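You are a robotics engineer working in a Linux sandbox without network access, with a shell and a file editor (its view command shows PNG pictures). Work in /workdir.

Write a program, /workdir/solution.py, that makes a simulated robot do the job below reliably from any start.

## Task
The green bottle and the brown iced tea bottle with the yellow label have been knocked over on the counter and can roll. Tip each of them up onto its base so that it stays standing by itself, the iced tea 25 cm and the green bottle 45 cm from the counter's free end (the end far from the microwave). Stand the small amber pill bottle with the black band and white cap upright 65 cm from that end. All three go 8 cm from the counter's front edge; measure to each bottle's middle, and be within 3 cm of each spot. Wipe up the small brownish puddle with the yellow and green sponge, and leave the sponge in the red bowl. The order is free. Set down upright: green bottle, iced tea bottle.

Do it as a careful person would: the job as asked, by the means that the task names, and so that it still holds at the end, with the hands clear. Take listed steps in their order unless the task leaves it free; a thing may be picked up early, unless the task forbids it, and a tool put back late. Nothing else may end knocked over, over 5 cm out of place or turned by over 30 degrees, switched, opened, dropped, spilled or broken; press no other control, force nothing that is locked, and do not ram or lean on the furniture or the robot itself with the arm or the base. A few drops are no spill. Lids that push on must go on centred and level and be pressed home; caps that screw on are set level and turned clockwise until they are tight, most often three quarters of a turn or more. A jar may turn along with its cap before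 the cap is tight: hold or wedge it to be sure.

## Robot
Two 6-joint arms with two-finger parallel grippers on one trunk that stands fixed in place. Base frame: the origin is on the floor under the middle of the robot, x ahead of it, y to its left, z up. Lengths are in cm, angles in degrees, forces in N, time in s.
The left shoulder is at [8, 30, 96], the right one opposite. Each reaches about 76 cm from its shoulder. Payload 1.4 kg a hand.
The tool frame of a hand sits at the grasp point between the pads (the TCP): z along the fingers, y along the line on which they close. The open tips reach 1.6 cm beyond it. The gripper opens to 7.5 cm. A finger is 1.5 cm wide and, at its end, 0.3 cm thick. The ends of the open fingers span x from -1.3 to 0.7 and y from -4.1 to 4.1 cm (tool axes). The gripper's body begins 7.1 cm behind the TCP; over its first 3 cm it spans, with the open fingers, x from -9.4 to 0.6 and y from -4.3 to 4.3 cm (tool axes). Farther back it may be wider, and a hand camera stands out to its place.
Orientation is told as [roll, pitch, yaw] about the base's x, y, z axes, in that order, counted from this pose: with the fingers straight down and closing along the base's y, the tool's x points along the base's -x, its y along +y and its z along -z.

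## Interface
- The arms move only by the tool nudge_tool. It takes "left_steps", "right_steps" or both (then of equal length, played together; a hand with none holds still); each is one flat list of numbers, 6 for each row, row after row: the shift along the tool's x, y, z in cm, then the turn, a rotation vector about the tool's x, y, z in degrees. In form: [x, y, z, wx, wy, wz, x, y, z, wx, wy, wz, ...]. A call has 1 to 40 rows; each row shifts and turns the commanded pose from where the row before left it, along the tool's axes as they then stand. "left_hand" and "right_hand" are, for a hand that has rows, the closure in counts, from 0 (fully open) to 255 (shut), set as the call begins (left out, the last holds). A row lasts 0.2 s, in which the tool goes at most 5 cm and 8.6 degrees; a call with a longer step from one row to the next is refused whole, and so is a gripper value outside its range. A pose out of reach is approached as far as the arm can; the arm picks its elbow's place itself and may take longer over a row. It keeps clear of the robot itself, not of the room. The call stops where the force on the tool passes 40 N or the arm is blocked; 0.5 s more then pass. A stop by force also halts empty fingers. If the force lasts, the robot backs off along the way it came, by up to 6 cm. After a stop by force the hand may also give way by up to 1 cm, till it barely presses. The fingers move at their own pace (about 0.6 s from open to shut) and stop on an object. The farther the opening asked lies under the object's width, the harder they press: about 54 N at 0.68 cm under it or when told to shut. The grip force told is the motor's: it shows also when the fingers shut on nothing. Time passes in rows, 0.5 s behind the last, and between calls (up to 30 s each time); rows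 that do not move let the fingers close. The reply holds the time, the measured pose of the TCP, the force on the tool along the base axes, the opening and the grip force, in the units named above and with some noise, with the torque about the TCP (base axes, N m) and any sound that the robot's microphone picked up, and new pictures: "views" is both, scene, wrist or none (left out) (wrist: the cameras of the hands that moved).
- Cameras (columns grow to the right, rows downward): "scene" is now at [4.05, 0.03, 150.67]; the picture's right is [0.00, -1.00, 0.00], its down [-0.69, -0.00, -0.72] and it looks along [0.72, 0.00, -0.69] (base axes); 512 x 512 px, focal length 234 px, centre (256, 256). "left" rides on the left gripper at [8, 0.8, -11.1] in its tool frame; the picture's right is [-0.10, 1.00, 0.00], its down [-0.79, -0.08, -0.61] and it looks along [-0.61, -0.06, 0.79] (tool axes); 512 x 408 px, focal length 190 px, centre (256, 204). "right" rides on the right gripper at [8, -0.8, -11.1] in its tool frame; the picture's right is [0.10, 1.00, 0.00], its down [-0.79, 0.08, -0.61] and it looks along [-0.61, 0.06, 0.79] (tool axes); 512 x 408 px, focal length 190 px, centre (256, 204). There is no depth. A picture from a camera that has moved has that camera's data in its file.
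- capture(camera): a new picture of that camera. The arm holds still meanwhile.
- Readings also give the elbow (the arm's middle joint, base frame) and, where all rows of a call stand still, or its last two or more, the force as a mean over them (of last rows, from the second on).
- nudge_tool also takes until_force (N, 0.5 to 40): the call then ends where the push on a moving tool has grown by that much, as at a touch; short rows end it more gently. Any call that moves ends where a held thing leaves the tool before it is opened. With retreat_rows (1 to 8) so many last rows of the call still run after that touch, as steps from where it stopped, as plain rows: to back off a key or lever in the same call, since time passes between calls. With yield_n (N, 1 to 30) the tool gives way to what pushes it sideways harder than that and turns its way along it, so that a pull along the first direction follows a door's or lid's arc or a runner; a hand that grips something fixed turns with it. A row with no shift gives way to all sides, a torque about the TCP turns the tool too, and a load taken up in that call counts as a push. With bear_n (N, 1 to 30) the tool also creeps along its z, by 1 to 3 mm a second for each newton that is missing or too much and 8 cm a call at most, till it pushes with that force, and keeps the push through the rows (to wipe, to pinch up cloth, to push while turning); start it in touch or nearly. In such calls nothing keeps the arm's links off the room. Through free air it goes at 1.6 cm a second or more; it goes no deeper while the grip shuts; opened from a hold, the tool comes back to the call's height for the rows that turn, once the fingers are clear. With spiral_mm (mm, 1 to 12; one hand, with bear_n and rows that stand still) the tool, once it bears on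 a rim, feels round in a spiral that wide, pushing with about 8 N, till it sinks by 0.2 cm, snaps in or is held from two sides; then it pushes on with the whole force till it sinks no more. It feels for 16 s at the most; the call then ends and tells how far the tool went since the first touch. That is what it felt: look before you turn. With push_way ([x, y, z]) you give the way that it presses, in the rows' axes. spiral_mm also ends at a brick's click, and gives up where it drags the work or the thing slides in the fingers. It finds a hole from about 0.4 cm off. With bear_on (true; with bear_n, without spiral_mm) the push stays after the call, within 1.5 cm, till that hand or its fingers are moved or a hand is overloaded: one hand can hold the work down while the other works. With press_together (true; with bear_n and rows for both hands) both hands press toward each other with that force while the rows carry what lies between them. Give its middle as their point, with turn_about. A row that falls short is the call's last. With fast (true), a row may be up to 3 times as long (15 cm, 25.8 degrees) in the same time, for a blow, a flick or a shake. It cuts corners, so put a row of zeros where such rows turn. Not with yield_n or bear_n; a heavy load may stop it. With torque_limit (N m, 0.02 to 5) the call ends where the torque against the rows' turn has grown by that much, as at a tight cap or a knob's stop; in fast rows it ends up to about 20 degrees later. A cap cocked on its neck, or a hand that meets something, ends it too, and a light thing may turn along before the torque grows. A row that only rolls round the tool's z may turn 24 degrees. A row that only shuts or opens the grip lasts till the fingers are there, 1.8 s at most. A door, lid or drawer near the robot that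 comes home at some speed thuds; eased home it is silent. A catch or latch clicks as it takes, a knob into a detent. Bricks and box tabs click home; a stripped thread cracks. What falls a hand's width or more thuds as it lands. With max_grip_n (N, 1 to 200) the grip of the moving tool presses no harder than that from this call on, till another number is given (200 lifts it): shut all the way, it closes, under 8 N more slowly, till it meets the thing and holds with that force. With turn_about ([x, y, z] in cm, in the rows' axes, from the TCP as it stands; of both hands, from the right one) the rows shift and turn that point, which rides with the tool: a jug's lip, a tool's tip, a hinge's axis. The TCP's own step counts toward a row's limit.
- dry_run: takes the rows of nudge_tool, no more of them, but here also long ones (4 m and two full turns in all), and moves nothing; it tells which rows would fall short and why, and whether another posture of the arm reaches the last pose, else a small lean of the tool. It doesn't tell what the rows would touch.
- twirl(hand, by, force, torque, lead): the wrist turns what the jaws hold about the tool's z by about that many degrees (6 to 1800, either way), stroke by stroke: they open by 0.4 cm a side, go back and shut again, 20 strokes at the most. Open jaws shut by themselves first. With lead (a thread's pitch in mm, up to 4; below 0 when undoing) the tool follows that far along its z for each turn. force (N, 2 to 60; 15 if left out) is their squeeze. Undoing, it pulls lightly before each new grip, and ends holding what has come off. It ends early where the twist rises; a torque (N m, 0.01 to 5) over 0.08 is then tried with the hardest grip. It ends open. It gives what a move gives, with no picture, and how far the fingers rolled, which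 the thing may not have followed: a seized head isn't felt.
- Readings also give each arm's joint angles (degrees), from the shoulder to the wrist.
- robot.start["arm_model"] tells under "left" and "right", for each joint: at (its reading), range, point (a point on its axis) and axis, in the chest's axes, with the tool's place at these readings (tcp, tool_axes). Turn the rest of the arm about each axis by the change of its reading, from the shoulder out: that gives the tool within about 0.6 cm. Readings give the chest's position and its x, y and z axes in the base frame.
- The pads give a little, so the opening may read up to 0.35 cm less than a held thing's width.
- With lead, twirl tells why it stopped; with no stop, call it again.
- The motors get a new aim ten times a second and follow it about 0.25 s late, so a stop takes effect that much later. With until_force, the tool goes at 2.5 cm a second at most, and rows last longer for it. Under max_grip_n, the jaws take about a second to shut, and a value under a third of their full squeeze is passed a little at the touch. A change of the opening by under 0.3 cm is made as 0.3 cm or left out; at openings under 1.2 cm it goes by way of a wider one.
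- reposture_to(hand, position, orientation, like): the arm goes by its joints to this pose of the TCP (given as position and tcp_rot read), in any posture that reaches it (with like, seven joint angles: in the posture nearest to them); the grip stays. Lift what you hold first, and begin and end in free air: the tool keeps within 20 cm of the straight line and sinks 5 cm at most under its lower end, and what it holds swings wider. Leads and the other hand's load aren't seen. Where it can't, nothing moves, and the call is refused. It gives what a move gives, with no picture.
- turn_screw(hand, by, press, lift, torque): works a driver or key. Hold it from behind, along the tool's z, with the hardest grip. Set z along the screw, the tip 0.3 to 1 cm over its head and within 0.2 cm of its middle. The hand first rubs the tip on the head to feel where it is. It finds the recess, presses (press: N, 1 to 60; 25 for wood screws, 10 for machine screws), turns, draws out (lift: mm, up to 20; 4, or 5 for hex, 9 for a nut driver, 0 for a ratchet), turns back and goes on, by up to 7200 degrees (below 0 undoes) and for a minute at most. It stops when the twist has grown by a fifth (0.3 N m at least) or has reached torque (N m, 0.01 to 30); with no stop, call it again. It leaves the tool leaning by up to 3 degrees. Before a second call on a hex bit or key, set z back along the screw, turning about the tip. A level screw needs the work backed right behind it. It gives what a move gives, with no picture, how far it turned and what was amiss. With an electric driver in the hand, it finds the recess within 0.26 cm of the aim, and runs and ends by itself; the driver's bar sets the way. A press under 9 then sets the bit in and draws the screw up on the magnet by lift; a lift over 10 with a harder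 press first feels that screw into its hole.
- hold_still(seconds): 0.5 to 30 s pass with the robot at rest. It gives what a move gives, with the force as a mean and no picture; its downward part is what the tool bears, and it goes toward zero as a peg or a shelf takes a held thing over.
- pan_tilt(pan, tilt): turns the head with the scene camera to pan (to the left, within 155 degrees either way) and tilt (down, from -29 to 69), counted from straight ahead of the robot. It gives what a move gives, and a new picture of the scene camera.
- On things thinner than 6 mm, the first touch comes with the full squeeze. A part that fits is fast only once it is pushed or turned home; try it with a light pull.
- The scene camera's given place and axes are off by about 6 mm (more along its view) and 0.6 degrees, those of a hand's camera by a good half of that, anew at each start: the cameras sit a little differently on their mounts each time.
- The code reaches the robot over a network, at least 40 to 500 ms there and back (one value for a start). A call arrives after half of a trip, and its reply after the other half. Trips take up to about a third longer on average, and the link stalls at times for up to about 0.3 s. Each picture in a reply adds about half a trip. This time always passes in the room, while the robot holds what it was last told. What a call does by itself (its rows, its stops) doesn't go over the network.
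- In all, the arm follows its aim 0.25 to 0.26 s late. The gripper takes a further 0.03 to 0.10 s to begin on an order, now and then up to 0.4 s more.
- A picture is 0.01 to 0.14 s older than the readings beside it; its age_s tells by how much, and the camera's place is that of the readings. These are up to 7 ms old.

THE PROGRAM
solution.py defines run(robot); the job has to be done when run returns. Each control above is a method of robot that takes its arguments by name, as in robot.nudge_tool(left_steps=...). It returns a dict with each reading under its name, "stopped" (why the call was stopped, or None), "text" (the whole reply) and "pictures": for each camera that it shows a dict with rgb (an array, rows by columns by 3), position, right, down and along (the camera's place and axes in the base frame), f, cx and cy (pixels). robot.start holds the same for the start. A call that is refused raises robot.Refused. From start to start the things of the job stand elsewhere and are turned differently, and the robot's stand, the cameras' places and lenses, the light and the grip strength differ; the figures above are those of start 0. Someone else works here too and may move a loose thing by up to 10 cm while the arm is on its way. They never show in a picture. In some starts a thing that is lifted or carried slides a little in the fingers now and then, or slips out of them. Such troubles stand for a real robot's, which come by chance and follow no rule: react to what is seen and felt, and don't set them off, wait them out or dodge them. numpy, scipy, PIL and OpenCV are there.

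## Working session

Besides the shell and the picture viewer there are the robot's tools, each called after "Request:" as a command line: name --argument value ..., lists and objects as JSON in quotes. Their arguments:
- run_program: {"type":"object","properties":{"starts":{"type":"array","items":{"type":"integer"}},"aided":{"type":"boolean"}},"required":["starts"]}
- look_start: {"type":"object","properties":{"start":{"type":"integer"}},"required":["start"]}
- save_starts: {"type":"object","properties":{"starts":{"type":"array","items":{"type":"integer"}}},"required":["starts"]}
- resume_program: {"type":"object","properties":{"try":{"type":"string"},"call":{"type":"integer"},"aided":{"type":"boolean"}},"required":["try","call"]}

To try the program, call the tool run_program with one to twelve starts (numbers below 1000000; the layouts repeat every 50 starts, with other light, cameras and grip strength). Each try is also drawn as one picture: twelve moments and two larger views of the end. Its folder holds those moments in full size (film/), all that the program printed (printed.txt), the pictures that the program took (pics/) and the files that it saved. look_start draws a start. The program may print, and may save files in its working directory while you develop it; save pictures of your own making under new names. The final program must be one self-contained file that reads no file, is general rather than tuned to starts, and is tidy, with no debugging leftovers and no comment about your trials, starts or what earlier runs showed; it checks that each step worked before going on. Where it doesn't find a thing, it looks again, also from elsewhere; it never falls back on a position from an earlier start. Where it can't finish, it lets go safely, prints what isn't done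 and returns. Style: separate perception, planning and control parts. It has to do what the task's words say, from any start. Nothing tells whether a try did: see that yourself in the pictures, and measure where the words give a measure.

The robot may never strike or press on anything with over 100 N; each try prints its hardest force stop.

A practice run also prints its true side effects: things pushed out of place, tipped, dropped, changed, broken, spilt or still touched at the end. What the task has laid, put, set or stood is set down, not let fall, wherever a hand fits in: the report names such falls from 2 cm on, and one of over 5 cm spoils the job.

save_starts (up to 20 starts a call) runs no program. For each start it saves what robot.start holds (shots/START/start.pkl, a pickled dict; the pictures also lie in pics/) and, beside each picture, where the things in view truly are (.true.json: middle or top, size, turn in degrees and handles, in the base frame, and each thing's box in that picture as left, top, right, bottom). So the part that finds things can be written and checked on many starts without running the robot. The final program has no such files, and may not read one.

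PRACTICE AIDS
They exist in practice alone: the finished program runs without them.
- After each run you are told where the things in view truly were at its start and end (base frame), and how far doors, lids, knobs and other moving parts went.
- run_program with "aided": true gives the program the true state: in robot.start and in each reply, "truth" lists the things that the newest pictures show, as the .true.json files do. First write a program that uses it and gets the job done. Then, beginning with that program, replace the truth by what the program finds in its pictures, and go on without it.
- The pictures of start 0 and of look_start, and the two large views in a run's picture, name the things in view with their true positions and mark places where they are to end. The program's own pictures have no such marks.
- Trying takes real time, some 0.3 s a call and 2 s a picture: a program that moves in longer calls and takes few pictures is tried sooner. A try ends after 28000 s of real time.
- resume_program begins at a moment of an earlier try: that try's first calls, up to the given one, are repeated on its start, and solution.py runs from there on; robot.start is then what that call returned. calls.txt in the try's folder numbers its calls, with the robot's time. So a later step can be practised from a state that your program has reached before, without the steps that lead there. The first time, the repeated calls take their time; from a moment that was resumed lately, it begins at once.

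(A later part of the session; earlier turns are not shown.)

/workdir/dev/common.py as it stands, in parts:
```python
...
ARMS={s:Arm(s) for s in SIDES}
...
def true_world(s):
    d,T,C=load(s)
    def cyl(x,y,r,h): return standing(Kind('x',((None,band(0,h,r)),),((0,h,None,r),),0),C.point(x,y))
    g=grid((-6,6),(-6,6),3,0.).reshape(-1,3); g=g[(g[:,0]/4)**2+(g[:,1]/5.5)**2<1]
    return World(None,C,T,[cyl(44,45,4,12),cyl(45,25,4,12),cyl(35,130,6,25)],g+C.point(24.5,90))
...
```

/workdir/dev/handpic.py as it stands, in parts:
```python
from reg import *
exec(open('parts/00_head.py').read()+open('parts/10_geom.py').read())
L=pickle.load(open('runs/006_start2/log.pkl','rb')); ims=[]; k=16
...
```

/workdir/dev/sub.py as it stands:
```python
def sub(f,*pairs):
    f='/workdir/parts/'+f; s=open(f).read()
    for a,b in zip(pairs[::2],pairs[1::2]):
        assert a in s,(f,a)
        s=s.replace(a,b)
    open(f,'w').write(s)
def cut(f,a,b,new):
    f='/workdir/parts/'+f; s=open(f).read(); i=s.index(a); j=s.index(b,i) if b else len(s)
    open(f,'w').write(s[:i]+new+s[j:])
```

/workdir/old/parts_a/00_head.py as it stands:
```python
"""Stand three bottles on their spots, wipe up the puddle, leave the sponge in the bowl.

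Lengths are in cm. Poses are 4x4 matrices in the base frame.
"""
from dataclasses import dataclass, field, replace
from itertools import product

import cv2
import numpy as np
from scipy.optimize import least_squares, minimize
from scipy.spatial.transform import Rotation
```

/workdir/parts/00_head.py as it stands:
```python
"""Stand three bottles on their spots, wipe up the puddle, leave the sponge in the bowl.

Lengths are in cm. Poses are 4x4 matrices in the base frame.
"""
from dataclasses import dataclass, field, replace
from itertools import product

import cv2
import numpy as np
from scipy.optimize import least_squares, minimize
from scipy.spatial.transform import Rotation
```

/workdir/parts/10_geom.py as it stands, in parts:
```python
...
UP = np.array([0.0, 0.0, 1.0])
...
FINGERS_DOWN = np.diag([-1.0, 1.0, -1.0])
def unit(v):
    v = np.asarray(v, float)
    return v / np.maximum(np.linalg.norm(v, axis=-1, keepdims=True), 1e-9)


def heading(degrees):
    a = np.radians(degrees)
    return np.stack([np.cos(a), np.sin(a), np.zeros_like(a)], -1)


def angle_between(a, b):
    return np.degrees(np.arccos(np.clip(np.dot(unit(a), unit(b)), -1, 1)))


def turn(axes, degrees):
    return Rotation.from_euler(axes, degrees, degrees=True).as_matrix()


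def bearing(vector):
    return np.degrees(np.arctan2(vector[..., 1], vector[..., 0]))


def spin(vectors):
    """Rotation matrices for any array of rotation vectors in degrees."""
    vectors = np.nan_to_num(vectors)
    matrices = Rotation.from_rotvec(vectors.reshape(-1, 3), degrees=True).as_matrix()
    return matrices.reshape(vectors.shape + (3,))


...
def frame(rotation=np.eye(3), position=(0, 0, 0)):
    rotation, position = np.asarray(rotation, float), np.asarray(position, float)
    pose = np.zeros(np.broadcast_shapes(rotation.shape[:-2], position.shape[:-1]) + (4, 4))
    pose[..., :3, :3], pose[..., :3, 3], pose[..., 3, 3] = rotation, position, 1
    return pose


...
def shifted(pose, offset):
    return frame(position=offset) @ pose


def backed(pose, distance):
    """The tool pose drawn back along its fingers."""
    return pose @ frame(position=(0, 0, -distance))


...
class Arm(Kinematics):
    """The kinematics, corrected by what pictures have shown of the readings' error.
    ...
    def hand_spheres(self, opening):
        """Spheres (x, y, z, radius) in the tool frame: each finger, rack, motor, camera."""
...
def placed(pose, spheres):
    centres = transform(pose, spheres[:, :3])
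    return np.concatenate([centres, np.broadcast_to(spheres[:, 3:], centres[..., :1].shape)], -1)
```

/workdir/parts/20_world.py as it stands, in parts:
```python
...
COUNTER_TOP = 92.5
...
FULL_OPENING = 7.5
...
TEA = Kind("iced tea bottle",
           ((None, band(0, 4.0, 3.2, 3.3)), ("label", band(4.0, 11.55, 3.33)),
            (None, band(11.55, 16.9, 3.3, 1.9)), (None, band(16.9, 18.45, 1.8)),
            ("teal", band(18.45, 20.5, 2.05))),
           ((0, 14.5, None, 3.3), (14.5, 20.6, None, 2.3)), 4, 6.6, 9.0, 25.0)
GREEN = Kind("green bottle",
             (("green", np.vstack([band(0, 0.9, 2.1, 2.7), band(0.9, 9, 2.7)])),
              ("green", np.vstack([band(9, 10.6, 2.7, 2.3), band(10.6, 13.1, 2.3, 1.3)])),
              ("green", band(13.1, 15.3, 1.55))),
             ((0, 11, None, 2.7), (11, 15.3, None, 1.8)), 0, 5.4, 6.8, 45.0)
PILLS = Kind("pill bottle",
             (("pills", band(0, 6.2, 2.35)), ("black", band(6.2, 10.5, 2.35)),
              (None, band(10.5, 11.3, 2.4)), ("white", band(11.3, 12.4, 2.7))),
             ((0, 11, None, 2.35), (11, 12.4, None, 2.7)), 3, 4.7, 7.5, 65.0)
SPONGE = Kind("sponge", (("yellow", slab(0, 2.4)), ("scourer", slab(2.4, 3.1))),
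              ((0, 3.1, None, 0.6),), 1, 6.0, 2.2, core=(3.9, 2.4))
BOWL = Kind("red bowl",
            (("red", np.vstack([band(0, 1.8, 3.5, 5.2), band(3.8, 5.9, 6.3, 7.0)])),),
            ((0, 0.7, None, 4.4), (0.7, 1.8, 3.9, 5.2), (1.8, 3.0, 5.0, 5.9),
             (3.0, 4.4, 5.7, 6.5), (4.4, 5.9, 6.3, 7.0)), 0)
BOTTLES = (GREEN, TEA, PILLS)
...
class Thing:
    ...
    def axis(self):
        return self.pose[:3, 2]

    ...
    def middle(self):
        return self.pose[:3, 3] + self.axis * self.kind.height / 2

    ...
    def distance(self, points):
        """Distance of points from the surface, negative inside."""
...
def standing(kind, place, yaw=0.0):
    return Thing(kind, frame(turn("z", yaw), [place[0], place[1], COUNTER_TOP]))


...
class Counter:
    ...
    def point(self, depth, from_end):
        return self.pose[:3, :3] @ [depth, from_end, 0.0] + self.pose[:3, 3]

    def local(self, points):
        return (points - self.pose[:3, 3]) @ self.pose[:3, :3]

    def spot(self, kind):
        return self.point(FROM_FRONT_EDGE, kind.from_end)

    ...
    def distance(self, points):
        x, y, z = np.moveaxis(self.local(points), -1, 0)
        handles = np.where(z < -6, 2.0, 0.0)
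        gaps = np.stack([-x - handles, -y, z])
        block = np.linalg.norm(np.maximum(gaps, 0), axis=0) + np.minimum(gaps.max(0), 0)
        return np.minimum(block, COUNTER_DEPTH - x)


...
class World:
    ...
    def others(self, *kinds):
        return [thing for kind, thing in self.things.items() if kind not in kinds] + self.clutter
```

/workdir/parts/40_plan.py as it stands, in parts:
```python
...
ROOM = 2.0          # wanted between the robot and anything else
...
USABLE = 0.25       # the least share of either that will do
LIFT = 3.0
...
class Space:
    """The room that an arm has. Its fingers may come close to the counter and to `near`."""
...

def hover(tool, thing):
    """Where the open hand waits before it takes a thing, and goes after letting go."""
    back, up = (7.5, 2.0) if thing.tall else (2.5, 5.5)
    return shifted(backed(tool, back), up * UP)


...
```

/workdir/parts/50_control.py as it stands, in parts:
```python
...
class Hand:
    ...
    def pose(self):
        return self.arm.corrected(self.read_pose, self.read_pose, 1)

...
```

```bash
cd /workdir; python3 - <<'E'
import sys; sys.path.insert(0,'dev')
from sub import *
cut('40_plan.py','def hover(',None,'''# ---- grips, and the sites where things are taken and put -----------------------------------

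def hover(tool, tall):
    """Where the open hand waits before it takes a thing, and goes after letting go."""
    closing, ahead = tool[..., :3, 1], tool[..., :3, 2] * [1, 1, 0]
    offset = 4 * UP - 7 * unit(ahead) if tall else 7.5 * UP - 2.5 * ahead
    return shifted(tool, offset - closing * (offset * closing).sum(-1, keepdims=True))


@cache
def grips(kind):
    """Poses that a thing can have in the tool's frame, and what speaks against each."""
    along, offsets, depth, best = (([1, 0, 0], (-3, -2, -1, 0, 1, 2, 3), 0.0, 35) if kind is SPONGE
                                   else (UP, (-1.5, 0, 1.5), 0.4, 57))
    spheres = np.vstack(Arm("left").hand_spheres(FULL_OPENING)[2:])
    found = []
    for slant, offset in product(range(-120, 121, 5), offsets):
        tool = frame(turn("y", -slant) @ FINGERS_DOWN, kind.hold * UP + offset * np.array(along))
        grip = np.linalg.inv(backed(tool, -depth))
        room = (Thing(kind, grip).distance(spheres[:, :3]) - spheres[:, 3]).min()
        if room > 0.7:
            found.append((grip, 0.06 * abs(offset) + 0.005 * abs(abs(slant) - best)
                          + 0.4 * max(ROOM - room, 0)))
    return found


def spins(step):
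    """Turns of a thing about its own axis."""
    return frame(spin(np.arange(0, 360, step)[:, None] * UP))


@dataclass
class Site:
    """Alternatives for a thing, each one pose or a run of poses, and their costs."""

    kind: Kind
    poses: np.ndarray
    costs: np.ndarray
    opening: float = FULL_OPENING
    bowl: Thing = None

    @property
    def tall(self):
        return Thing(self.kind, self.poses[0, 0]).tall

    def only(self, keep):
        return replace(self, poses=self.poses[keep], costs=self.costs[keep])

    def clear_of(self, things, room):
        spheres = placed(self.poses, self.kind.spheres)
        keep = np.ones(len(self.poses), bool)
        for thing in things:
            keep &= (thing.distance(spheres[..., :3]) - spheres[..., 3]).min((1, 2)) > room
        return self.only(keep)

    def above(self, tool):
        """From where the hand lowers the thing."""
        if self.bowl:
            return shifted(tool, 5.5 * UP - 2.5 * tool[..., :3, 2] * [1, 1, 0])
        return shifted(tool, LIFT * UP)

    def rate(self, arm, world, grip):
        """The tool's poses and a score for each alternative; -inf where it will not do."""
        tools = self.poses @ np.linalg.inv(grip)
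        near = [self.bowl] if self.bowl else []
        space = Space(arm, world.counter, world.others(self.kind, *(t.kind for t in near)), near,
                      self.opening)
        away = [] if self.bowl else [hover(tools[:, -1:], self.tall)]
        rating = space.rate(np.concatenate([tools, self.above(tools[:, :1]), *away], 1))
        lean = np.abs(tools[:, 0, 2, 1])
        return tools, np.where((rating > USABLE) & (lean < 0.45), rating - self.costs - lean, -np.inf)

    def best(self, arm, world, grip, like=None):
        """The tool's poses and the score of the best alternative, or of one like a given pose."""
        if not len(self.poses):
            return None, -np.inf
        tools, scores = self.rate(arm, world, grip)
        if like is not None:
            scores = scores - 0.6 * np.linalg.norm(tools[:, 0, :3, :3] - like[:3, :3], axis=(1, 2))
        return tools[scores.argmax()], scores.max()


def site_of(thing):
    """A resting thing, in all the poses that the closing fingers will take alike."""
    if thing.kind is not SPONGE:
        poses = thing.pose @ spins(10 if thing.tall else 12)
        return Site(thing.kind, poses[:, None], np.zeros(len(poses)))
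    angles = np.array(list(product((0, 180), (-12, 0, 12), (-12, 0, 12))), float)
    grip_point = frame(position=SPONGE.hold * UP)
    poses = thing.pose @ grip_point @ frame(turn("zxz", angles)) @ np.linalg.inv(grip_point)
    return Site(SPONGE, poses[:, None], 0.02 * np.abs(angles[:, 2]))


def upright_on_spot(world, kind):
    poses = standing(kind, world.counter.spot(kind)).pose @ spins(6)
    return Site(kind, poses[:, None], np.zeros(len(poses))).clear_of(world.others(kind), 1.0)


def into_bowl(arms, world):
    """Ways for the sponge to lie in the bowl or to hang just over that; low and level is best."""
    bowl, poses, costs = world.things[BOWL], [], []
    for arm, short, swing, pitch, height in product(
            arms, (0, 0.8, 1.6, 2.4), (-16, 0, 16), (-24, -16, -8, 0, 8, 16, 24), np.arange(3.7, 7.0, 0.6)):
        outward = bearing(bowl.middle - arm.base)
        centre = bowl.pose[:3, 3] - short * heading(outward) + height * UP
        poses.append(backed(frame(turn("yz", [-pitch, outward + swing]), centre), SPONGE.height / 2))
        costs.append(0.15 * short + 0.006 * abs(pitch) + 0.3 * (height - 3.7))
    poses = (np.array(poses)[:, None] @ spins(180)).reshape(-1, 1, 4, 4)
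    return Site(SPONGE, poses, np.repeat(costs, 2), SPONGE.width + 0.6, bowl).clear_of([bowl], -0.2)


def across_puddle(world):
    """Strokes of the sponge, lane by lane, that cover the puddle."""
    def span(values, inset):
        half = max(np.ptp(values) / 2 - inset, 0.5)
        return (values.min() + values.max()) / 2 + np.array([-half, half])

    lanes = int(np.hypot(*np.ptp(world.puddle[:, :2], axis=0)) / 3.5) + 1
    runs, costs = [], []
    for yaw, inset in product(range(0, 360, 12), (-1.5, 0.5, 2.5)):
        rotation, ends = turn("z", yaw), []
        along, across, _ = (world.puddle @ rotation).T
        for number, lane in enumerate(np.linspace(*span(across, 1.2), max(lanes, 2))):
            beside = np.abs(across - lane)
            stroke = span(along[beside < beside.min() + 2.5], inset)[::(-1) ** number]
            ends += [(end, lane, COUNTER_TOP) for end in stroke]
        runs.append(frame(rotation, ends @ rotation.T))
        costs.append(0.1 * (inset + 1.5))
    return Site(SPONGE, np.array(runs), np.array(costs), SPONGE.width).clear_of(world.others(SPONGE), 1.5)


def free_places(world, thing):
    """Where a thing may rest for a while, the same way up as now; and its poses to a place."""
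    kind = thing.kind
    rest = standing if thing.upright else lying
    yaws = [0] if thing.tall else range(0, 180, 20) if kind is SPONGE else range(0, 360, 30)
    depths = (7.5, 11, 16, 22) if kind is SPONGE else (15, 21, 27)
    poses = np.array([rest(kind, world.counter.point(depth, from_end), yaw).pose
                      for depth, from_end, yaw in product(depths, range(20, 106, 5), yaws)])
    spots = [standing(other, world.counter.spot(other)) for other in BOTTLES if other is not kind]
    wet = [] if world.puddle is None else [standing(BOWL, world.puddle.mean(0))]
    site = Site(kind, poses[:, None], 0.004 * np.linalg.norm(poses[:, :3, 3] - thing.pose[:3, 3], axis=1))
    site = site.clear_of(world.others(kind) + spots + wet, 4.0)
    alike = spins(20 if thing.tall else 180)
    return Site(kind, (site.poses @ alike).reshape(-1, 1, 4, 4), site.costs.repeat(len(alike))), len(alike)


def stopover(arms, world, thing, target):
    """The free places from which a thing can be taken anew and brought to a target."""
    site, alike = free_places(world, thing)
    onward = np.full(len(site.poses), -np.inf)
    for arm, (grip, cost) in product(arms, grips(thing.kind)):
        score = target.best(arm, world, grip)[1] - cost
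        if len(onward) and np.isfinite(score):
            onward = np.maximum(onward, site.rate(arm, world, grip)[1] + score)
    onward = onward.reshape(-1, alike).max(1).repeat(alike)
    return replace(site, costs=site.costs + np.max(onward, initial=0) - onward).only(np.isfinite(onward))


@dataclass
class Grasp:
    arm: Arm
    grip: np.ndarray
    tool: np.ndarray
    score: float


def best_grasp(arms, world, thing, target, like=None):
    """The grasp that best serves both for taking a thing and for its target, or None."""
    source, options = site_of(thing), []
    for arm, (grip, cost) in product(arms, grips(thing.kind)):
        tools, score = source.best(arm, world, grip, like)
        if np.isfinite(score):
            options.append(Grasp(arm, grip, tools[0], score - cost))
    best = None
    for grasp in sorted(options, key=lambda grasp: -grasp.score):
        if best and grasp.score + 1 <= best.score:
            break
        score = grasp.score + target.best(grasp.arm, world, grasp.grip)[1]
        if score > (best.score if best else -np.inf):
            best = replace(grasp, score=score)
    return best
''')
sub('00_head.py','from itertools','from functools import cache\nfrom itertools')
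E
cat > dev/t_plan.py <<'E'
from common import *
arms=list(ARMS.values())
def gd(g):
    a=g.grip; return '%s %.2f th%3.0f'%(g.arm.side[0],g.score,np.degrees(np.arccos(-g.tool[2,2])))
for s in list(range(50))[int(sys.argv[1])::int(sys.argv[2])]:
    w=true_world(s); out='%2d %s'%(s,w.counter.pose[:2,3].round().astype(int))
    for k in (GREEN,TEA,PILLS):
        t0=time.time(); t=w.things[k]; goal=upright_on_spot(w,k); g=best_grasp(arms,w,t,goal)
        out+=' | '+('NONE' if g is None else gd(g)); w.things[k]=standing(k,w.counter.spot(k))
    out+=' %.1fs'%(time.time()-t0); t0=time.time()
    t=w.things[SPONGE]; goal=across_puddle(w); g=best_grasp(arms,w,t,goal)
    out+=' | wipe '+('NONE' if g is None else gd(g))+' %.1fs'%(time.time()-t0); t0=time.time()
    if g:
        B=into_bowl(arms,w); out+=' direct %.2f'%B.best(g.arm,w,g.grip)[1]
        S=stopover(arms,w,t,B); P,sc=S.best(g.arm,w,g.grip)
        if not np.isfinite(sc): out+=' no stopover (%d)'%len(S.poses)
        else:
            t=w.things[SPONGE]=Thing(SPONGE,P[0]@g.grip); out+=' stop %.2f %s %.1fs'%(sc,w.counter.local(t.middle)[:2].round(),time.time()-t0); t0=time.time()
            g=best_grasp(arms,w,t,B)
            if g is None: out+=' NONE'
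            else:
                P,sc=B.best(g.arm,w,g.grip); e=Thing(SPONGE,P[0]@g.grip); b=w.things[BOWL]
                out+=' | bowl r%.0f %s rel %.2f h %.1f short %.1f pitch %.0f th %.0f %.1fs'%(np.hypot(*(b.middle-g.arm.base)[:2]),gd(g),sc,e.middle[2]-92.5,np.hypot(*(e.middle-b.middle)[:2]),angle_between(e.axis,UP),np.degrees(np.arccos(-P[0][2,2])),time.time()-t0)
    print(out,flush=True)
E
export OMP_NUM_THREADS=1; (timeout 570 python3 dev/t_plan.py 0 2 > /tmp/p0.txt 2>&1 & timeout 570 python3 dev/t_plan.py 1 2 > /tmp/p1.txt 2>&1; wait); sort -n /tmp/p0.txt /tmp/p1.txt
```

```text
 0 [ 33 -50] | r 1.91 th 45 | r 1.77 th 25 | l 1.90 th 60 1.0s | wipe l 2.00 th 35 2.1s direct -inf stop 0.99 [ 11. 105.] 15.5s | bowl r71 l 1.22 th 70 rel 0.58 h 4.9 short 0.0 pitch 8 th 62 3.7s
 1 [ 33 -50] | r 1.91 th 45 | r 1.77 th 25 | l 1.90 th 60 1.0s | wipe l 2.00 th 35 2.1s direct -inf stop 0.99 [ 8. 95.] 14.2s | bowl r72 l 1.00 th 80 rel 0.40 h 4.9 short 0.8 pitch 16 th 64 4.8s
 2 [ 33 -40] | l 1.96 th 40 | r 1.87 th 25 | l 1.90 th 60 0.9s | wipe l 1.95 th 45 2.0s direct 0.21 stop 0.97 [  8. 100.] 17.5s | bowl r69 l 1.42 th 60 rel 0.61 h 4.3 short 0.0 pitch 0 th 60 5.0s
 3 [ 33 -40] | l 1.96 th 40 | r 1.87 th 25 | l 1.90 th 60 0.8s | wipe l 1.95 th 45 2.0s direct -0.62 stop 0.99 [  8. 100.] 13.5s | bowl r74 l 0.74 th 90 rel 0.19 h 4.3 short 0.8 pitch 24 th 66 5.0s
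 4 [ 28 -65] | r 1.99 th 35 | r 1.58 th 25 | l 1.90 th 60 0.9s | wipe l 1.73 th 40 2.2s direct -0.67 stop 0.96 [11. 80.] 12.1s | bowl r72 l 1.02 th 80 rel 0.42 h 4.9 short 0.8 pitch 16 th 64 4.2s
 5 [ 33 -50] | r 1.91 th 45 | r 1.77 th 25 | l 1.90 th 60 0.9s | wipe l 1.76 th 35 2.4s direct -inf stop 0.99 [ 8. 90.] 11.9s | bowl r75 l 0.49 th 75 rel -0.13 h 6.1 short 2.4 pitch 8 th 67 4.5s
 6 [ 33 -40] | l 1.96 th 40 | r 1.87 th 25 | l 1.90 th 60 0.7s | wipe l 1.95 th 45 1.8s direct -0.26 stop 0.98 [11. 80.] 11.6s | bowl r71 l 1.14 th 80 rel 0.54 h 4.9 short 0.0 pitch 16 th 64 2.9s
 7 [ 33 -55] | r 1.99 th 35 | r 1.75 th 25 | l 1.90 th 60 1.0s | wipe l 2.00 th 35 2.2s direct 0.38 stop 0.99 [ 8. 85.] 17.0s | bowl r68 l 1.48 th 60 rel 0.61 h 4.3 short 0.0 pitch 0 th 60 4.4s
 8 [ 28 -45] | l 1.89 th 35 | r 1.69 th 25 | l 1.90 th 60 0.7s | wipe l 2.00 th 35 1.4s direct 0.50 stop 0.99 [ 8. 90.] 14.2s | bowl r66 l 1.70 th 50 rel 0.77 h 4.3 short 0.0 pitch 8 th 58 4.7s
 9 [ 33 -50] | r 1.91 th 45 | r 1.77 th 25 | l 1.90 th 60 0.9s | wipe l 2.00 th 35 2.3s direct 0.27 stop 0.99 [  8. 100.] 15.8s | bowl r68 l 1.46 th 60 rel 0.64 h 4.9 short 0.0 pitch 0 th 60 5.1s
10 [ 33 -50] | r 1.91 th 45 | r 1.77 th 25 | l 1.90 th 60 1.1s | wipe l 1.76 th 35 2.5s direct 0.50 stop 0.99 [ 8. 85.] 16.6s | bowl r67 l 1.70 th 50 rel 0.77 h 4.3 short 0.0 pitch 8 th 58 3.1s
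11 [ 33 -55] | r 1.99 th 35 | r 1.75 th 25 | l 1.90 th 60 1.0s | wipe l 2.00 th 35 2.1s direct 0.50 stop 0.99 [  8. 100.] 13.8s | bowl r65 l 1.90 th 55 rel 1.00 h 3.7 short 0.0 pitch 0 th 55 2.5s
12 [ 33 -50] | r 1.91 th 45 | r 1.77 th 25 | l 1.90 th 60 1.0s | wipe l 2.00 th 35 2.5s direct 0.38 stop 0.98 [ 8. 95.] 18.6s | bowl r68 l 1.48 th 60 rel 0.61 h 4.3 short 0.0 pitch 0 th 60 5.4s
13 [ 28 -25] | l 1.99 th 35 | r 1.44 th 28 | l 1.90 th 60 0.9s | wipe l 1.83 th 45 2.8s direct 0.18 stop 0.99 [ 8. 80.] 17.1s | bowl r69 l 1.34 th 60 rel 0.52 h 4.9 short 0.8 pitch 0 th 60 6.2s
14 [ 33 -50] | r 1.91 th 45 | r 1.77 th 25 | l 1.90 th 60 1.1s | wipe l 2.00 th 35 2.3s direct -inf stop 0.98 [ 8. 95.] 15.4s | bowl r73 l 0.89 th 65 rel 0.22 h 5.5 short 0.0 pitch 0 th 65 5.3s
15 [ 33 -50] | r 1.91 th 45 | r 1.77 th 25 | l 1.90 th 60 1.0s | wipe l 1.65 th 45 2.6s direct 0.54 stop 0.99 [ 8. 95.] 18.0s | bowl r66 l 1.70 th 50 rel 0.77 h 4.3 short 0.0 pitch 8 th 58 3.7s
16 [ 28 -45] | l 1.89 th 35 | r 1.69 th 25 | l 1.90 th 60 1.2s | wipe l 2.00 th 35 2.6s direct -inf stop 0.99 [ 8. 95.] 16.8s | bowl r71 l 1.22 th 70 rel 0.58 h 4.9 short 0.0 pitch 8 th 62 5.6s
17 [ 33 -60] | r 1.99 th 35 | r 1.87 th 25 | l 1.90 th 60 1.1s | wipe l 2.00 th 35 2.5s direct -inf stop 0.99 [ 8. 80.] 12.8s | bowl r74 l 0.68 th 75 rel 0.06 h 5.5 short 0.8 pitch 8 th 67 5.9s
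18 [ 33 -55] | r 1.99 th 35 | r 1.75 th 25 | l 1.90 th 60 1.1s | wipe l 2.00 th 35 2.6s direct -inf stop 0.98 [ 8. 90.] 15.2s | bowl r73 l 0.80 th 75 rel 0.18 h 5.5 short 0.0 pitch 8 th 67 5.7s
19 [ 33 -50] | r 1.91 th 45 | r 1.77 th 25 | l 1.90 th 60 1.0s | wipe l 1.76 th 35 2.5s direct -inf stop 0.99 [  8. 100.] 15.4s | bowl r73 l 0.93 th 65 rel 0.26 h 5.5 short 0.0 pitch 0 th 65 5.1s
20 [ 33 -50] | r 1.91 th 45 | r 1.77 th 25 | l 1.90 th 60 1.1s | wipe l 2.00 th 35 2.4s direct -0.04 stop 0.99 [  8. 100.] 17.3s | bowl r69 l 1.42 th 60 rel 0.61 h 4.3 short 0.0 pitch 0 th 60 5.4s
21 [ 28 -45] | l 1.89 th 35 | r 1.69 th 25 | l 1.90 th 60 1.2s | wipe l 1.17 th 45 2.8s direct 0.60 stop 0.97 [ 8. 85.] 18.9s | bowl r65 l 1.90 th 55 rel 1.00 h 3.7 short 0.0 pitch 0 th 55 2.5s
22 [ 33 -50] | r 1.91 th 45 | r 1.77 th 25 | l 1.90 th 60 1.0s | wipe l 2.00 th 35 2.3s direct -inf stop 0.98 [ 8. 90.] 13.5s | bowl r74 l 0.54 th 85 rel -0.03 h 5.5 short 0.8 pitch 16 th 69 5.3s
23 [ 28 -55] | r 1.88 th 40 | r 1.59 th 25 | l 1.90 th 60 1.1s | wipe l 1.76 th 35 2.9s direct 0.60 stop 0.98 [ 8. 80.] 18.3s | bowl r64 l 1.90 th 55 rel 1.00 h 3.7 short 0.0 pitch 0 th 55 2.8s
24 [ 33 -60] | r 1.99 th 35 | r 1.87 th 25 | l 1.90 th 60 1.1s | wipe l 2.00 th 35 3.0s direct -0.15 stop 0.99 [ 8. 90.] 16.7s | bowl r70 l 1.28 th 70 rel 0.58 h 4.9 short 0.0 pitch 8 th 62 4.9s
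25 [ 33 -50] | r 1.91 th 45 | r 1.77 th 25 | l 1.90 th 60 1.0s | wipe l 2.00 th 35 2.1s direct -inf stop 0.98 [ 11. 100.] 15.6s | bowl r71 l 1.22 th 70 rel 0.58 h 4.9 short 0.0 pitch 8 th 62 4.2s
26 [ 33 -50] | r 1.91 th 45 | r 1.77 th 25 | l 1.90 th 60 1.0s | wipe l 1.77 th 45 2.7s direct 0.36 stop 0.98 [ 8. 85.] 17.9s | bowl r67 l 1.52 th 60 rel 0.64 h 4.9 short 0.0 pitch 0 th 60 5.0s
27 [ 28 -45] | l 1.89 th 35 | r 1.69 th 25 | l 1.90 th 60 1.1s | wipe l 2.00 th 35 1.8s direct 0.60 stop 1.00 [  8. 100.] 18.5s | bowl r63 l 1.90 th 55 rel 1.00 h 3.7 short 0.0 pitch 0 th 55 2.7s
28 [ 28 -45] | l 1.89 th 35 | r 1.69 th 25 | l 1.90 th 60 0.7s | wipe l 1.88 th 35 2.3s direct 0.84 stop 0.99 [ 8. 80.] 16.8s | bowl r66 l 1.90 th 55 rel 1.00 h 3.7 short 0.0 pitch 0 th 55 2.6s
29 [ 33 -40] | l 1.96 th 40 | r 1.87 th 25 | l 1.90 th 60 1.0s | wipe l 1.95 th 45 2.6s direct 0.50 stop 0.99 [ 8. 90.] 17.8s | bowl r66 l 1.77 th 55 rel 0.87 h 3.7 short 0.0 pitch 0 th 55 3.9s
30 [ 28 -45] | l 1.89 th 35 | r 1.69 th 25 | l 1.90 th 60 1.2s | wipe l 1.83 th 40 2.5s direct -0.04 stop 0.97 [11. 80.] 16.7s | bowl r71 l 1.22 th 70 rel 0.58 h 4.9 short 0.0 pitch 8 th 62 3.9s
31 [ 33 -55] | r 1.99 th 35 | r 1.75 th 25 | l 1.90 th 60 0.9s | wipe l 2.00 th 35 2.1s direct -inf stop 0.99 [ 8. 80.] 15.5s | bowl r71 l 1.14 th 80 rel 0.54 h 4.9 short 0.0 pitch 16 th 64 6.1s
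32 [ 28 -65] | r 1.99 th 35 | r 1.58 th 25 | l 1.90 th 60 1.2s | wipe l 1.34 th 35 2.7s direct -inf stop 0.99 [ 8. 85.] 13.1s | bowl r73 l 0.80 th 75 rel 0.18 h 5.5 short 0.0 pitch 8 th 67 7.3s
33 [ 33 -50] | r 1.91 th 45 | r 1.77 th 25 | l 1.90 th 60 1.0s | wipe l 2.00 th 35 1.9s direct -inf stop 1.00 [ 8. 85.] 14.2s | bowl r72 l 1.02 th 80 rel 0.42 h 4.9 short 0.8 pitch 16 th 64 5.4s
34 [ 33 -60] | r 1.99 th 35 | r 1.87 th 25 | l 1.90 th 60 1.1s | wipe NONE 2.7s
35 [ 33 -55] | r 1.99 th 35 | r 1.75 th 25 | l 1.90 th 60 1.0s | wipe l 2.00 th 35 2.0s direct -inf stop 0.99 [ 8. 90.] 12.8s | bowl r74 l 0.68 th 75 rel 0.06 h 5.5 short 0.8 pitch 8 th 67 4.9s
36 [ 33 -40] | l 1.96 th 40 | r 1.87 th 25 | l 1.90 th 60 1.1s | wipe l 1.71 th 45 2.9s direct -0.38 stop 0.99 [ 11. 100.] 14.9s | bowl r71 l 1.22 th 70 rel 0.58 h 4.9 short 0.0 pitch 8 th 62 2.6s
37 [ 33 -70] | r 1.99 th 35 | r 1.87 th 25 | l 1.90 th 60 1.0s | wipe l 2.00 th 35 2.7s direct -inf stop 0.99 [ 8. 80.] 7.2s | bowl r77 r 0.08 th 70 rel -0.57 h 6.1 short 2.4 pitch 0 th 70 4.6s
38 [ 33 -50] | r 1.91 th 45 | r 1.77 th 25 | l 1.90 th 60 0.7s | wipe l 1.77 th 45 1.7s direct -inf stop 0.99 [ 8. 90.] 9.0s | bowl r73 l 0.80 th 75 rel 0.18 h 5.5 short 0.0 pitch 8 th 67 3.7s
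39 [ 33 -50] | r 1.91 th 45 | r 1.77 th 25 | l 1.90 th 60 0.6s | wipe l 2.00 th 35 1.4s direct -inf stop 0.99 [ 8. 90.] 8.5s | bowl r75 l 0.49 th 75 rel -0.13 h 6.1 short 2.4 pitch 8 th 67 4.2s
40 [ 33 -50] | r 1.91 th 45 | r 1.77 th 25 | l 1.90 th 60 0.8s | wipe l 2.00 th 35 2.0s direct -inf stop 0.99 [11. 80.] 10.7s | bowl r74 l 0.68 th 75 rel 0.06 h 5.5 short 0.8 pitch 8 th 67 3.0s
41 [ 33 -70] | r 1.99 th 35 | r 1.87 th 25 | l 1.90 th 60 0.7s | wipe l 1.14 th 45 2.1s direct -inf stop 0.94 [ 8. 85.] 11.9s | bowl r75 r 0.29 th 85 rel -0.25 h 6.1 short 2.4 pitch 16 th 69 7.2s
42 [ 33 -55] | r 1.99 th 35 | r 1.75 th 25 | l 1.90 th 60 1.1s | wipe l 2.00 th 35 1.7s direct -inf stop 0.98 [ 8. 95.] 10.6s | bowl r76 l 0.30 th 85 rel -0.27 h 5.5 short 2.4 pitch 16 th 69 5.3s
43 [ 33 -50] | r 1.91 th 45 | r 1.77 th 25 | l 1.90 th 60 1.0s | wipe l 2.00 th 35 1.9s direct -inf stop 0.97 [ 11. 100.] 16.3s | bowl r71 l 1.22 th 70 rel 0.58 h 4.9 short 0.0 pitch 8 th 62 4.1s
44 [ 33 -60] | r 1.99 th 35 | r 1.87 th 25 | l 1.90 th 60 1.1s | wipe l 2.00 th 35 2.8s direct 0.50 stop 0.99 [  8. 100.] 18.7s | bowl r67 l 1.70 th 50 rel 0.77 h 4.3 short 0.0 pitch 8 th 58 4.8s
45 [ 33 -50] | r 1.91 th 45 | r 1.77 th 25 | l 1.90 th 60 1.0s | wipe l 1.34 th 45 3.4s direct 0.83 stop 0.99 [ 8. 80.] 20.2s | bowl r64 l 1.90 th 55 rel 1.00 h 3.7 short 0.0 pitch 0 th 55 3.3s
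```

```bash
cd /workdir; ls; ls parts dev runs; wc -l parts/*; cat parts/00_head.py parts/10_geom.py
```

```text
dev
old
parts
pics
runs
shots
solution.py
start0
view
dev:
b.sh
build.sh
common.py
edge.py
errfit.py
handpic.py
ik.py
kin.py
mont.py
montage.py
ortho.py
prof.py
pud.py
reg.py
reg2.py
rep.py
spy.py
stats.py
sub.py
t_kin.py
t_plan.py
t_reg.py
t_scene.py
x2.py
x3.py

parts:
00_head.py
10_geom.py
20_world.py
30_percept.py
40_plan.py
50_control.py
60_job.py

runs:
004_start0
005_start0
005_start50
006_start2
007_start8
008_start8
   13 parts/00_head.py
  220 parts/10_geom.py
  166 parts/20_world.py
  389 parts/30_percept.py
  300 parts/40_plan.py
  130 parts/50_control.py
  145 parts/60_job.py
 1363 total
"""Stand three bottles on their spots, wipe up the puddle, leave the sponge in the bowl.

Lengths are in cm. Poses are 4x4 matrices in the base frame.
"""
from dataclasses import dataclass, field, replace
from functools import cache
from itertools import product

import cv2
import numpy as np
from scipy.optimize import least_squares, minimize
from scipy.spatial.transform import Rotation


# ======================================================================================
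# Geometry and kinematics
# ======================================================================================

UP = np.array([0.0, 0.0, 1.0])
SIDES = ("left", "right")
FINGERS_DOWN = np.diag([-1.0, 1.0, -1.0])


def unit(v):
    v = np.asarray(v, float)
    return v / np.maximum(np.linalg.norm(v, axis=-1, keepdims=True), 1e-9)


def heading(degrees):
    a = np.radians(degrees)
    return np.stack([np.cos(a), np.sin(a), np.zeros_like(a)], -1)


def angle_between(a, b):
    return np.degrees(np.arccos(np.clip(np.dot(unit(a), unit(b)), -1, 1)))


def turn(axes, degrees):
    return Rotation.from_euler(axes, degrees, degrees=True).as_matrix()


def bearing(vector):
    return np.degrees(np.arctan2(vector[..., 1], vector[..., 0]))


def spin(vectors):
    """Rotation matrices for any array of rotation vectors in degrees."""
    vectors = np.nan_to_num(vectors)
    matrices = Rotation.from_rotvec(vectors.reshape(-1, 3), degrees=True).as_matrix()
    return matrices.reshape(vectors.shape + (3,))


def twist_of(rotation):
    return Rotation.from_matrix(rotation).as_rotvec(degrees=True)


def frame(rotation=np.eye(3), position=(0, 0, 0)):
    rotation, position = np.asarray(rotation, float), np.asarray(position, float)
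    pose = np.zeros(np.broadcast_shapes(rotation.shape[:-2], position.shape[:-1]) + (4, 4))
    pose[..., :3, :3], pose[..., :3, 3], pose[..., 3, 3] = rotation, position, 1
    return pose


def axis_frame(axis, position):
    """A frame with its z along the axis and its y level."""
    z = unit(axis)
    y = unit(np.cross(z, UP)) if abs(z[2]) < 0.9 else unit(np.cross(z, [1.0, 0, 0]))
    return frame(np.stack([np.cross(y, z), y, z], -1), position)


def shifted(pose, offset):
    return frame(position=offset) @ pose


def backed(pose, distance):
    """The tool pose drawn back along its fingers."""
    return pose @ frame(position=(0, 0, -distance))


def transform(pose, points):
    return points @ np.swapaxes(pose[..., :3, :3], -1, -2) + pose[..., None, :3, 3]


def pose_gap(a, b):
    """Distance in cm and in degrees between two poses."""
    return np.linalg.norm(a[:3, 3] - b[:3, 3]), np.linalg.norm(twist_of(a[:3, :3].T @ b[:3, :3]))


def line(a, b, step=1.0):
    """Poses on the straight way from a to b, both included."""
    distance, twist = pose_gap(a, b)
    t = np.linspace(0, 1, int(max(distance, twist / 2.5) / step) + 2)[:, None]
    return frame(a[:3, :3] @ spin(t * twist_of(a[:3, :3].T @ b[:3, :3])),
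                 a[:3, 3] + t * (b[:3, 3] - a[:3, 3]))


class Kinematics:
    """Closed-form model of one arm; joint angles in degrees, any number of poses at once."""

    SHOULDER, UPPER, WRIST = 2.0, 26.4, 7.4
    FOREARM, CRANK = np.hypot(24.5, 6.0), np.arctan2(6.0, 24.5)
    TOOL = np.array([4.4, 0.0, 16.63])
    LOW = np.array([-148.0, -88.0, 26.0, -88.0, 2.0, -118.0])
    HIGH = np.array([173.0, 118.0, 175.0, 88.0, 178.0, 118.0])

    def __init__(self, side):
        self.side, self.sign = side, 1 if side == "left" else -1
        self.base = np.array([6.0, 30.0 * self.sign, 96.0])

    def forward(self, joints):
        """Tool pose, and the places of shoulder, elbow and the two wrist joints."""
        q = np.radians(joints)
        azimuth = -self.sign * q[..., 0]
        out = heading(np.degrees(azimuth))

        def direction(elevation):
            return out * np.cos(elevation)[..., None] + UP * np.sin(elevation)[..., None]

        forearm = np.pi / 2 - q[..., 1] - q[..., 2]
        pitch = q[..., 3] - forearm
        shoulder = self.base + self.SHOULDER * out
        elbow = shoulder + self.UPPER * direction(np.pi / 2 - q[..., 1])
        wrist = elbow + self.FOREARM * direction(forearm + self.CRANK)
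        hand = wrist + self.WRIST * direction(-pitch)
        yaw = (self.sign * (q[..., 4] - np.pi / 2))[..., None]
        roll = (-self.sign * q[..., 5])[..., None]
        z = np.cos(yaw) * direction(-pitch) + np.sin(yaw) * np.cross(UP, out)
        unrolled = direction(-pitch - np.pi / 2)
        x = np.cos(roll) * unrolled + np.sin(roll) * np.cross(z, unrolled)
        rotation = np.stack([x, np.cross(z, x), z], -1)
        return (frame(rotation, hand + rotation @ self.TOOL),
                np.stack([shoulder, elbow, wrist, hand], -2))

    def inverse(self, pose):
        """Joint angles for a tool pose; NaN where it is too far or too near."""
        x, z = pose[..., :3, 0], pose[..., :3, 2]
        hand = pose[..., :3, 3] - pose[..., :3, :3] @ self.TOOL - self.base
        azimuth = np.arctan2(hand[..., 1], hand[..., 0])
        out = heading(np.degrees(azimuth))
        yaw = np.arcsin(np.clip((z * np.cross(UP, out)).sum(-1), -1, 1))
        pitch = np.arctan2(-z[..., 2], (z * out).sum(-1))
        reach = (hand * out).sum(-1) - self.SHOULDER - self.WRIST * np.cos(pitch)
        rise = hand[..., 2] + self.WRIST * np.sin(pitch)
        span, a, b = np.hypot(reach, rise), self.UPPER, self.FOREARM
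        with np.errstate(invalid="ignore"):
            upper = np.arctan2(rise, reach) + np.arccos((a * a + span**2 - b * b) / (2 * a * span))
            bend = np.pi - np.arccos((a * a + b * b - span**2) / (2 * a * b)) + self.CRANK
        unrolled = -np.sin(pitch)[..., None] * out - np.cos(pitch)[..., None] * UP
        roll = np.arctan2((x * np.cross(z, unrolled)).sum(-1), (x * unrolled).sum(-1))
        return np.degrees(np.stack([-self.sign * azimuth, np.pi / 2 - upper, bend,
                                    pitch + upper - bend, np.pi / 2 + self.sign * yaw,
                                    -self.sign * roll], -1))

    def margin(self, joints):
        """Degrees left to the nearest joint limit."""
        room = np.minimum(joints - self.LOW, self.HIGH - joints).min(-1)
        return np.nan_to_num(room, nan=-99.0)


class Arm(Kinematics):
    """The kinematics, corrected by what pictures have shown of the readings' error.

    The real hand is turned and shifted against the readings by amounts that ride partly
    with the arm's upright plane and partly with the tool.
    """

    def __init__(self, side):
        super().__init__(side)
        self.error, self.doubt = np.zeros((6, 2)), np.eye(6)

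    def carriers(self, read):
        out = unit((read[..., :3, 3] - read[..., :3, :3] @ self.TOOL - self.base) * [1, 1, 0])
        plane = np.stack([out, np.cross(UP, out), np.broadcast_to(UP, out.shape)], -1)
        return np.concatenate([plane, read[..., :3, :3]], -1)

    def corrected(self, pose, read, sign):
        error = sign * self.carriers(read) @ self.error
        return frame(spin(error[..., 0]) @ pose[..., :3, :3], pose[..., :3, 3] + error[..., 1])

    def pose(self, joints):
        read = self.forward(joints)[0]
        return self.corrected(read, read, 1)

    def as_read(self, pose):
        read = pose
        for _ in range(3):
            read = self.corrected(pose, read, -1)
        return read

    def joints(self, pose):
        return self.inverse(self.as_read(pose))

    def learn(self, joints, seen):
        """A Kalman step that makes the model fit the pose in which the hand was seen."""
        read = self.forward(joints)[0]
        carriers, doubt = self.carriers(read), self.doubt + 0.04 * np.eye(6)
        gap = np.stack([twist_of(seen[:3, :3] @ read[:3, :3].T), seen[:3, 3] - read[:3, 3]], 1)
        gain = doubt @ carriers.T @ np.linalg.inv(carriers @ doubt @ carriers.T + 0.01 * np.eye(3))
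        self.error = self.error + gain @ (gap - carriers @ self.error)
        self.doubt = doubt - gain @ carriers @ doubt

    def hand_spheres(self, opening):
        """Spheres (x, y, z, radius) in the tool frame: each finger, rack, motor, camera."""
        x, z, radius = np.transpose([
            (0.4, 1.3, 0.3), (-1.0, 1.3, 0.3), (0.2, -0.4, 0.5), (-1.9, -0.4, 0.5),
            (0.0, -2.2, 0.7), (-3.3, -2.4, 0.7), (-0.3, -4.0, 1.0), (-2.6, -4.2, 1.0),
            (-4.8, -4.4, 0.9), (-0.5, -5.8, 1.2), (-4.0, -6.0, 1.2), (-7.8, -6.3, 1.2)])
        fingers = [np.stack([x, sign * (opening / 2 + radius), z, radius], 1) for sign in (-1, 1)]
        rack = np.array([(x, y, -8.2, 1.7) for x in (-1.1, -4.4, -7.7) for y in (-3.3, 0, 3.3)])
        motor = np.array([(-4.4, 0, -11.5, 3.2), (-4.4, 0, -14.0, 3.2)])
        y = 0.8 * self.sign
        camera = np.array([(0.5, 0, -12, 1.0), (2.8, y / 2, -11.8, 1.0), (5.2, y, -11.5, 1.0),
                           (8.0, y, -11.1, 2.0)])
        return fingers + [rack, motor, camera]

    def link_spheres(self, joints):
        """Spheres (x, y, z, radius) in the base frame: upper arm, forearm, wrist."""
        shoulder, elbow, wrist, hand = np.moveaxis(self.forward(joints)[1], -2, 0)
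        sideways = np.cross(UP, unit((shoulder - self.base) * [1, 1, 0]))
        yaw_motor = hand + 5.5 * np.cross(unit(hand - wrist), sideways)

        def chain(points, radius):
            points = np.stack(points, -2)
            return np.concatenate([points, np.full_like(points[..., :1], radius)], -1)

        return [chain([shoulder + t * (elbow - shoulder) for t in (0.1, 0.4, 0.7, 1.0)], 5.5),
                chain([elbow + t * (wrist - elbow) for t in (0.25, 0.5, 0.75, 1.0)], 4.8),
                chain([hand, yaw_motor], 4.0)]


def placed(pose, spheres):
    centres = transform(pose, spheres[:, :3])
    return np.concatenate([centres, np.broadcast_to(spheres[:, 3:], centres[..., :1].shape)], -1)
```

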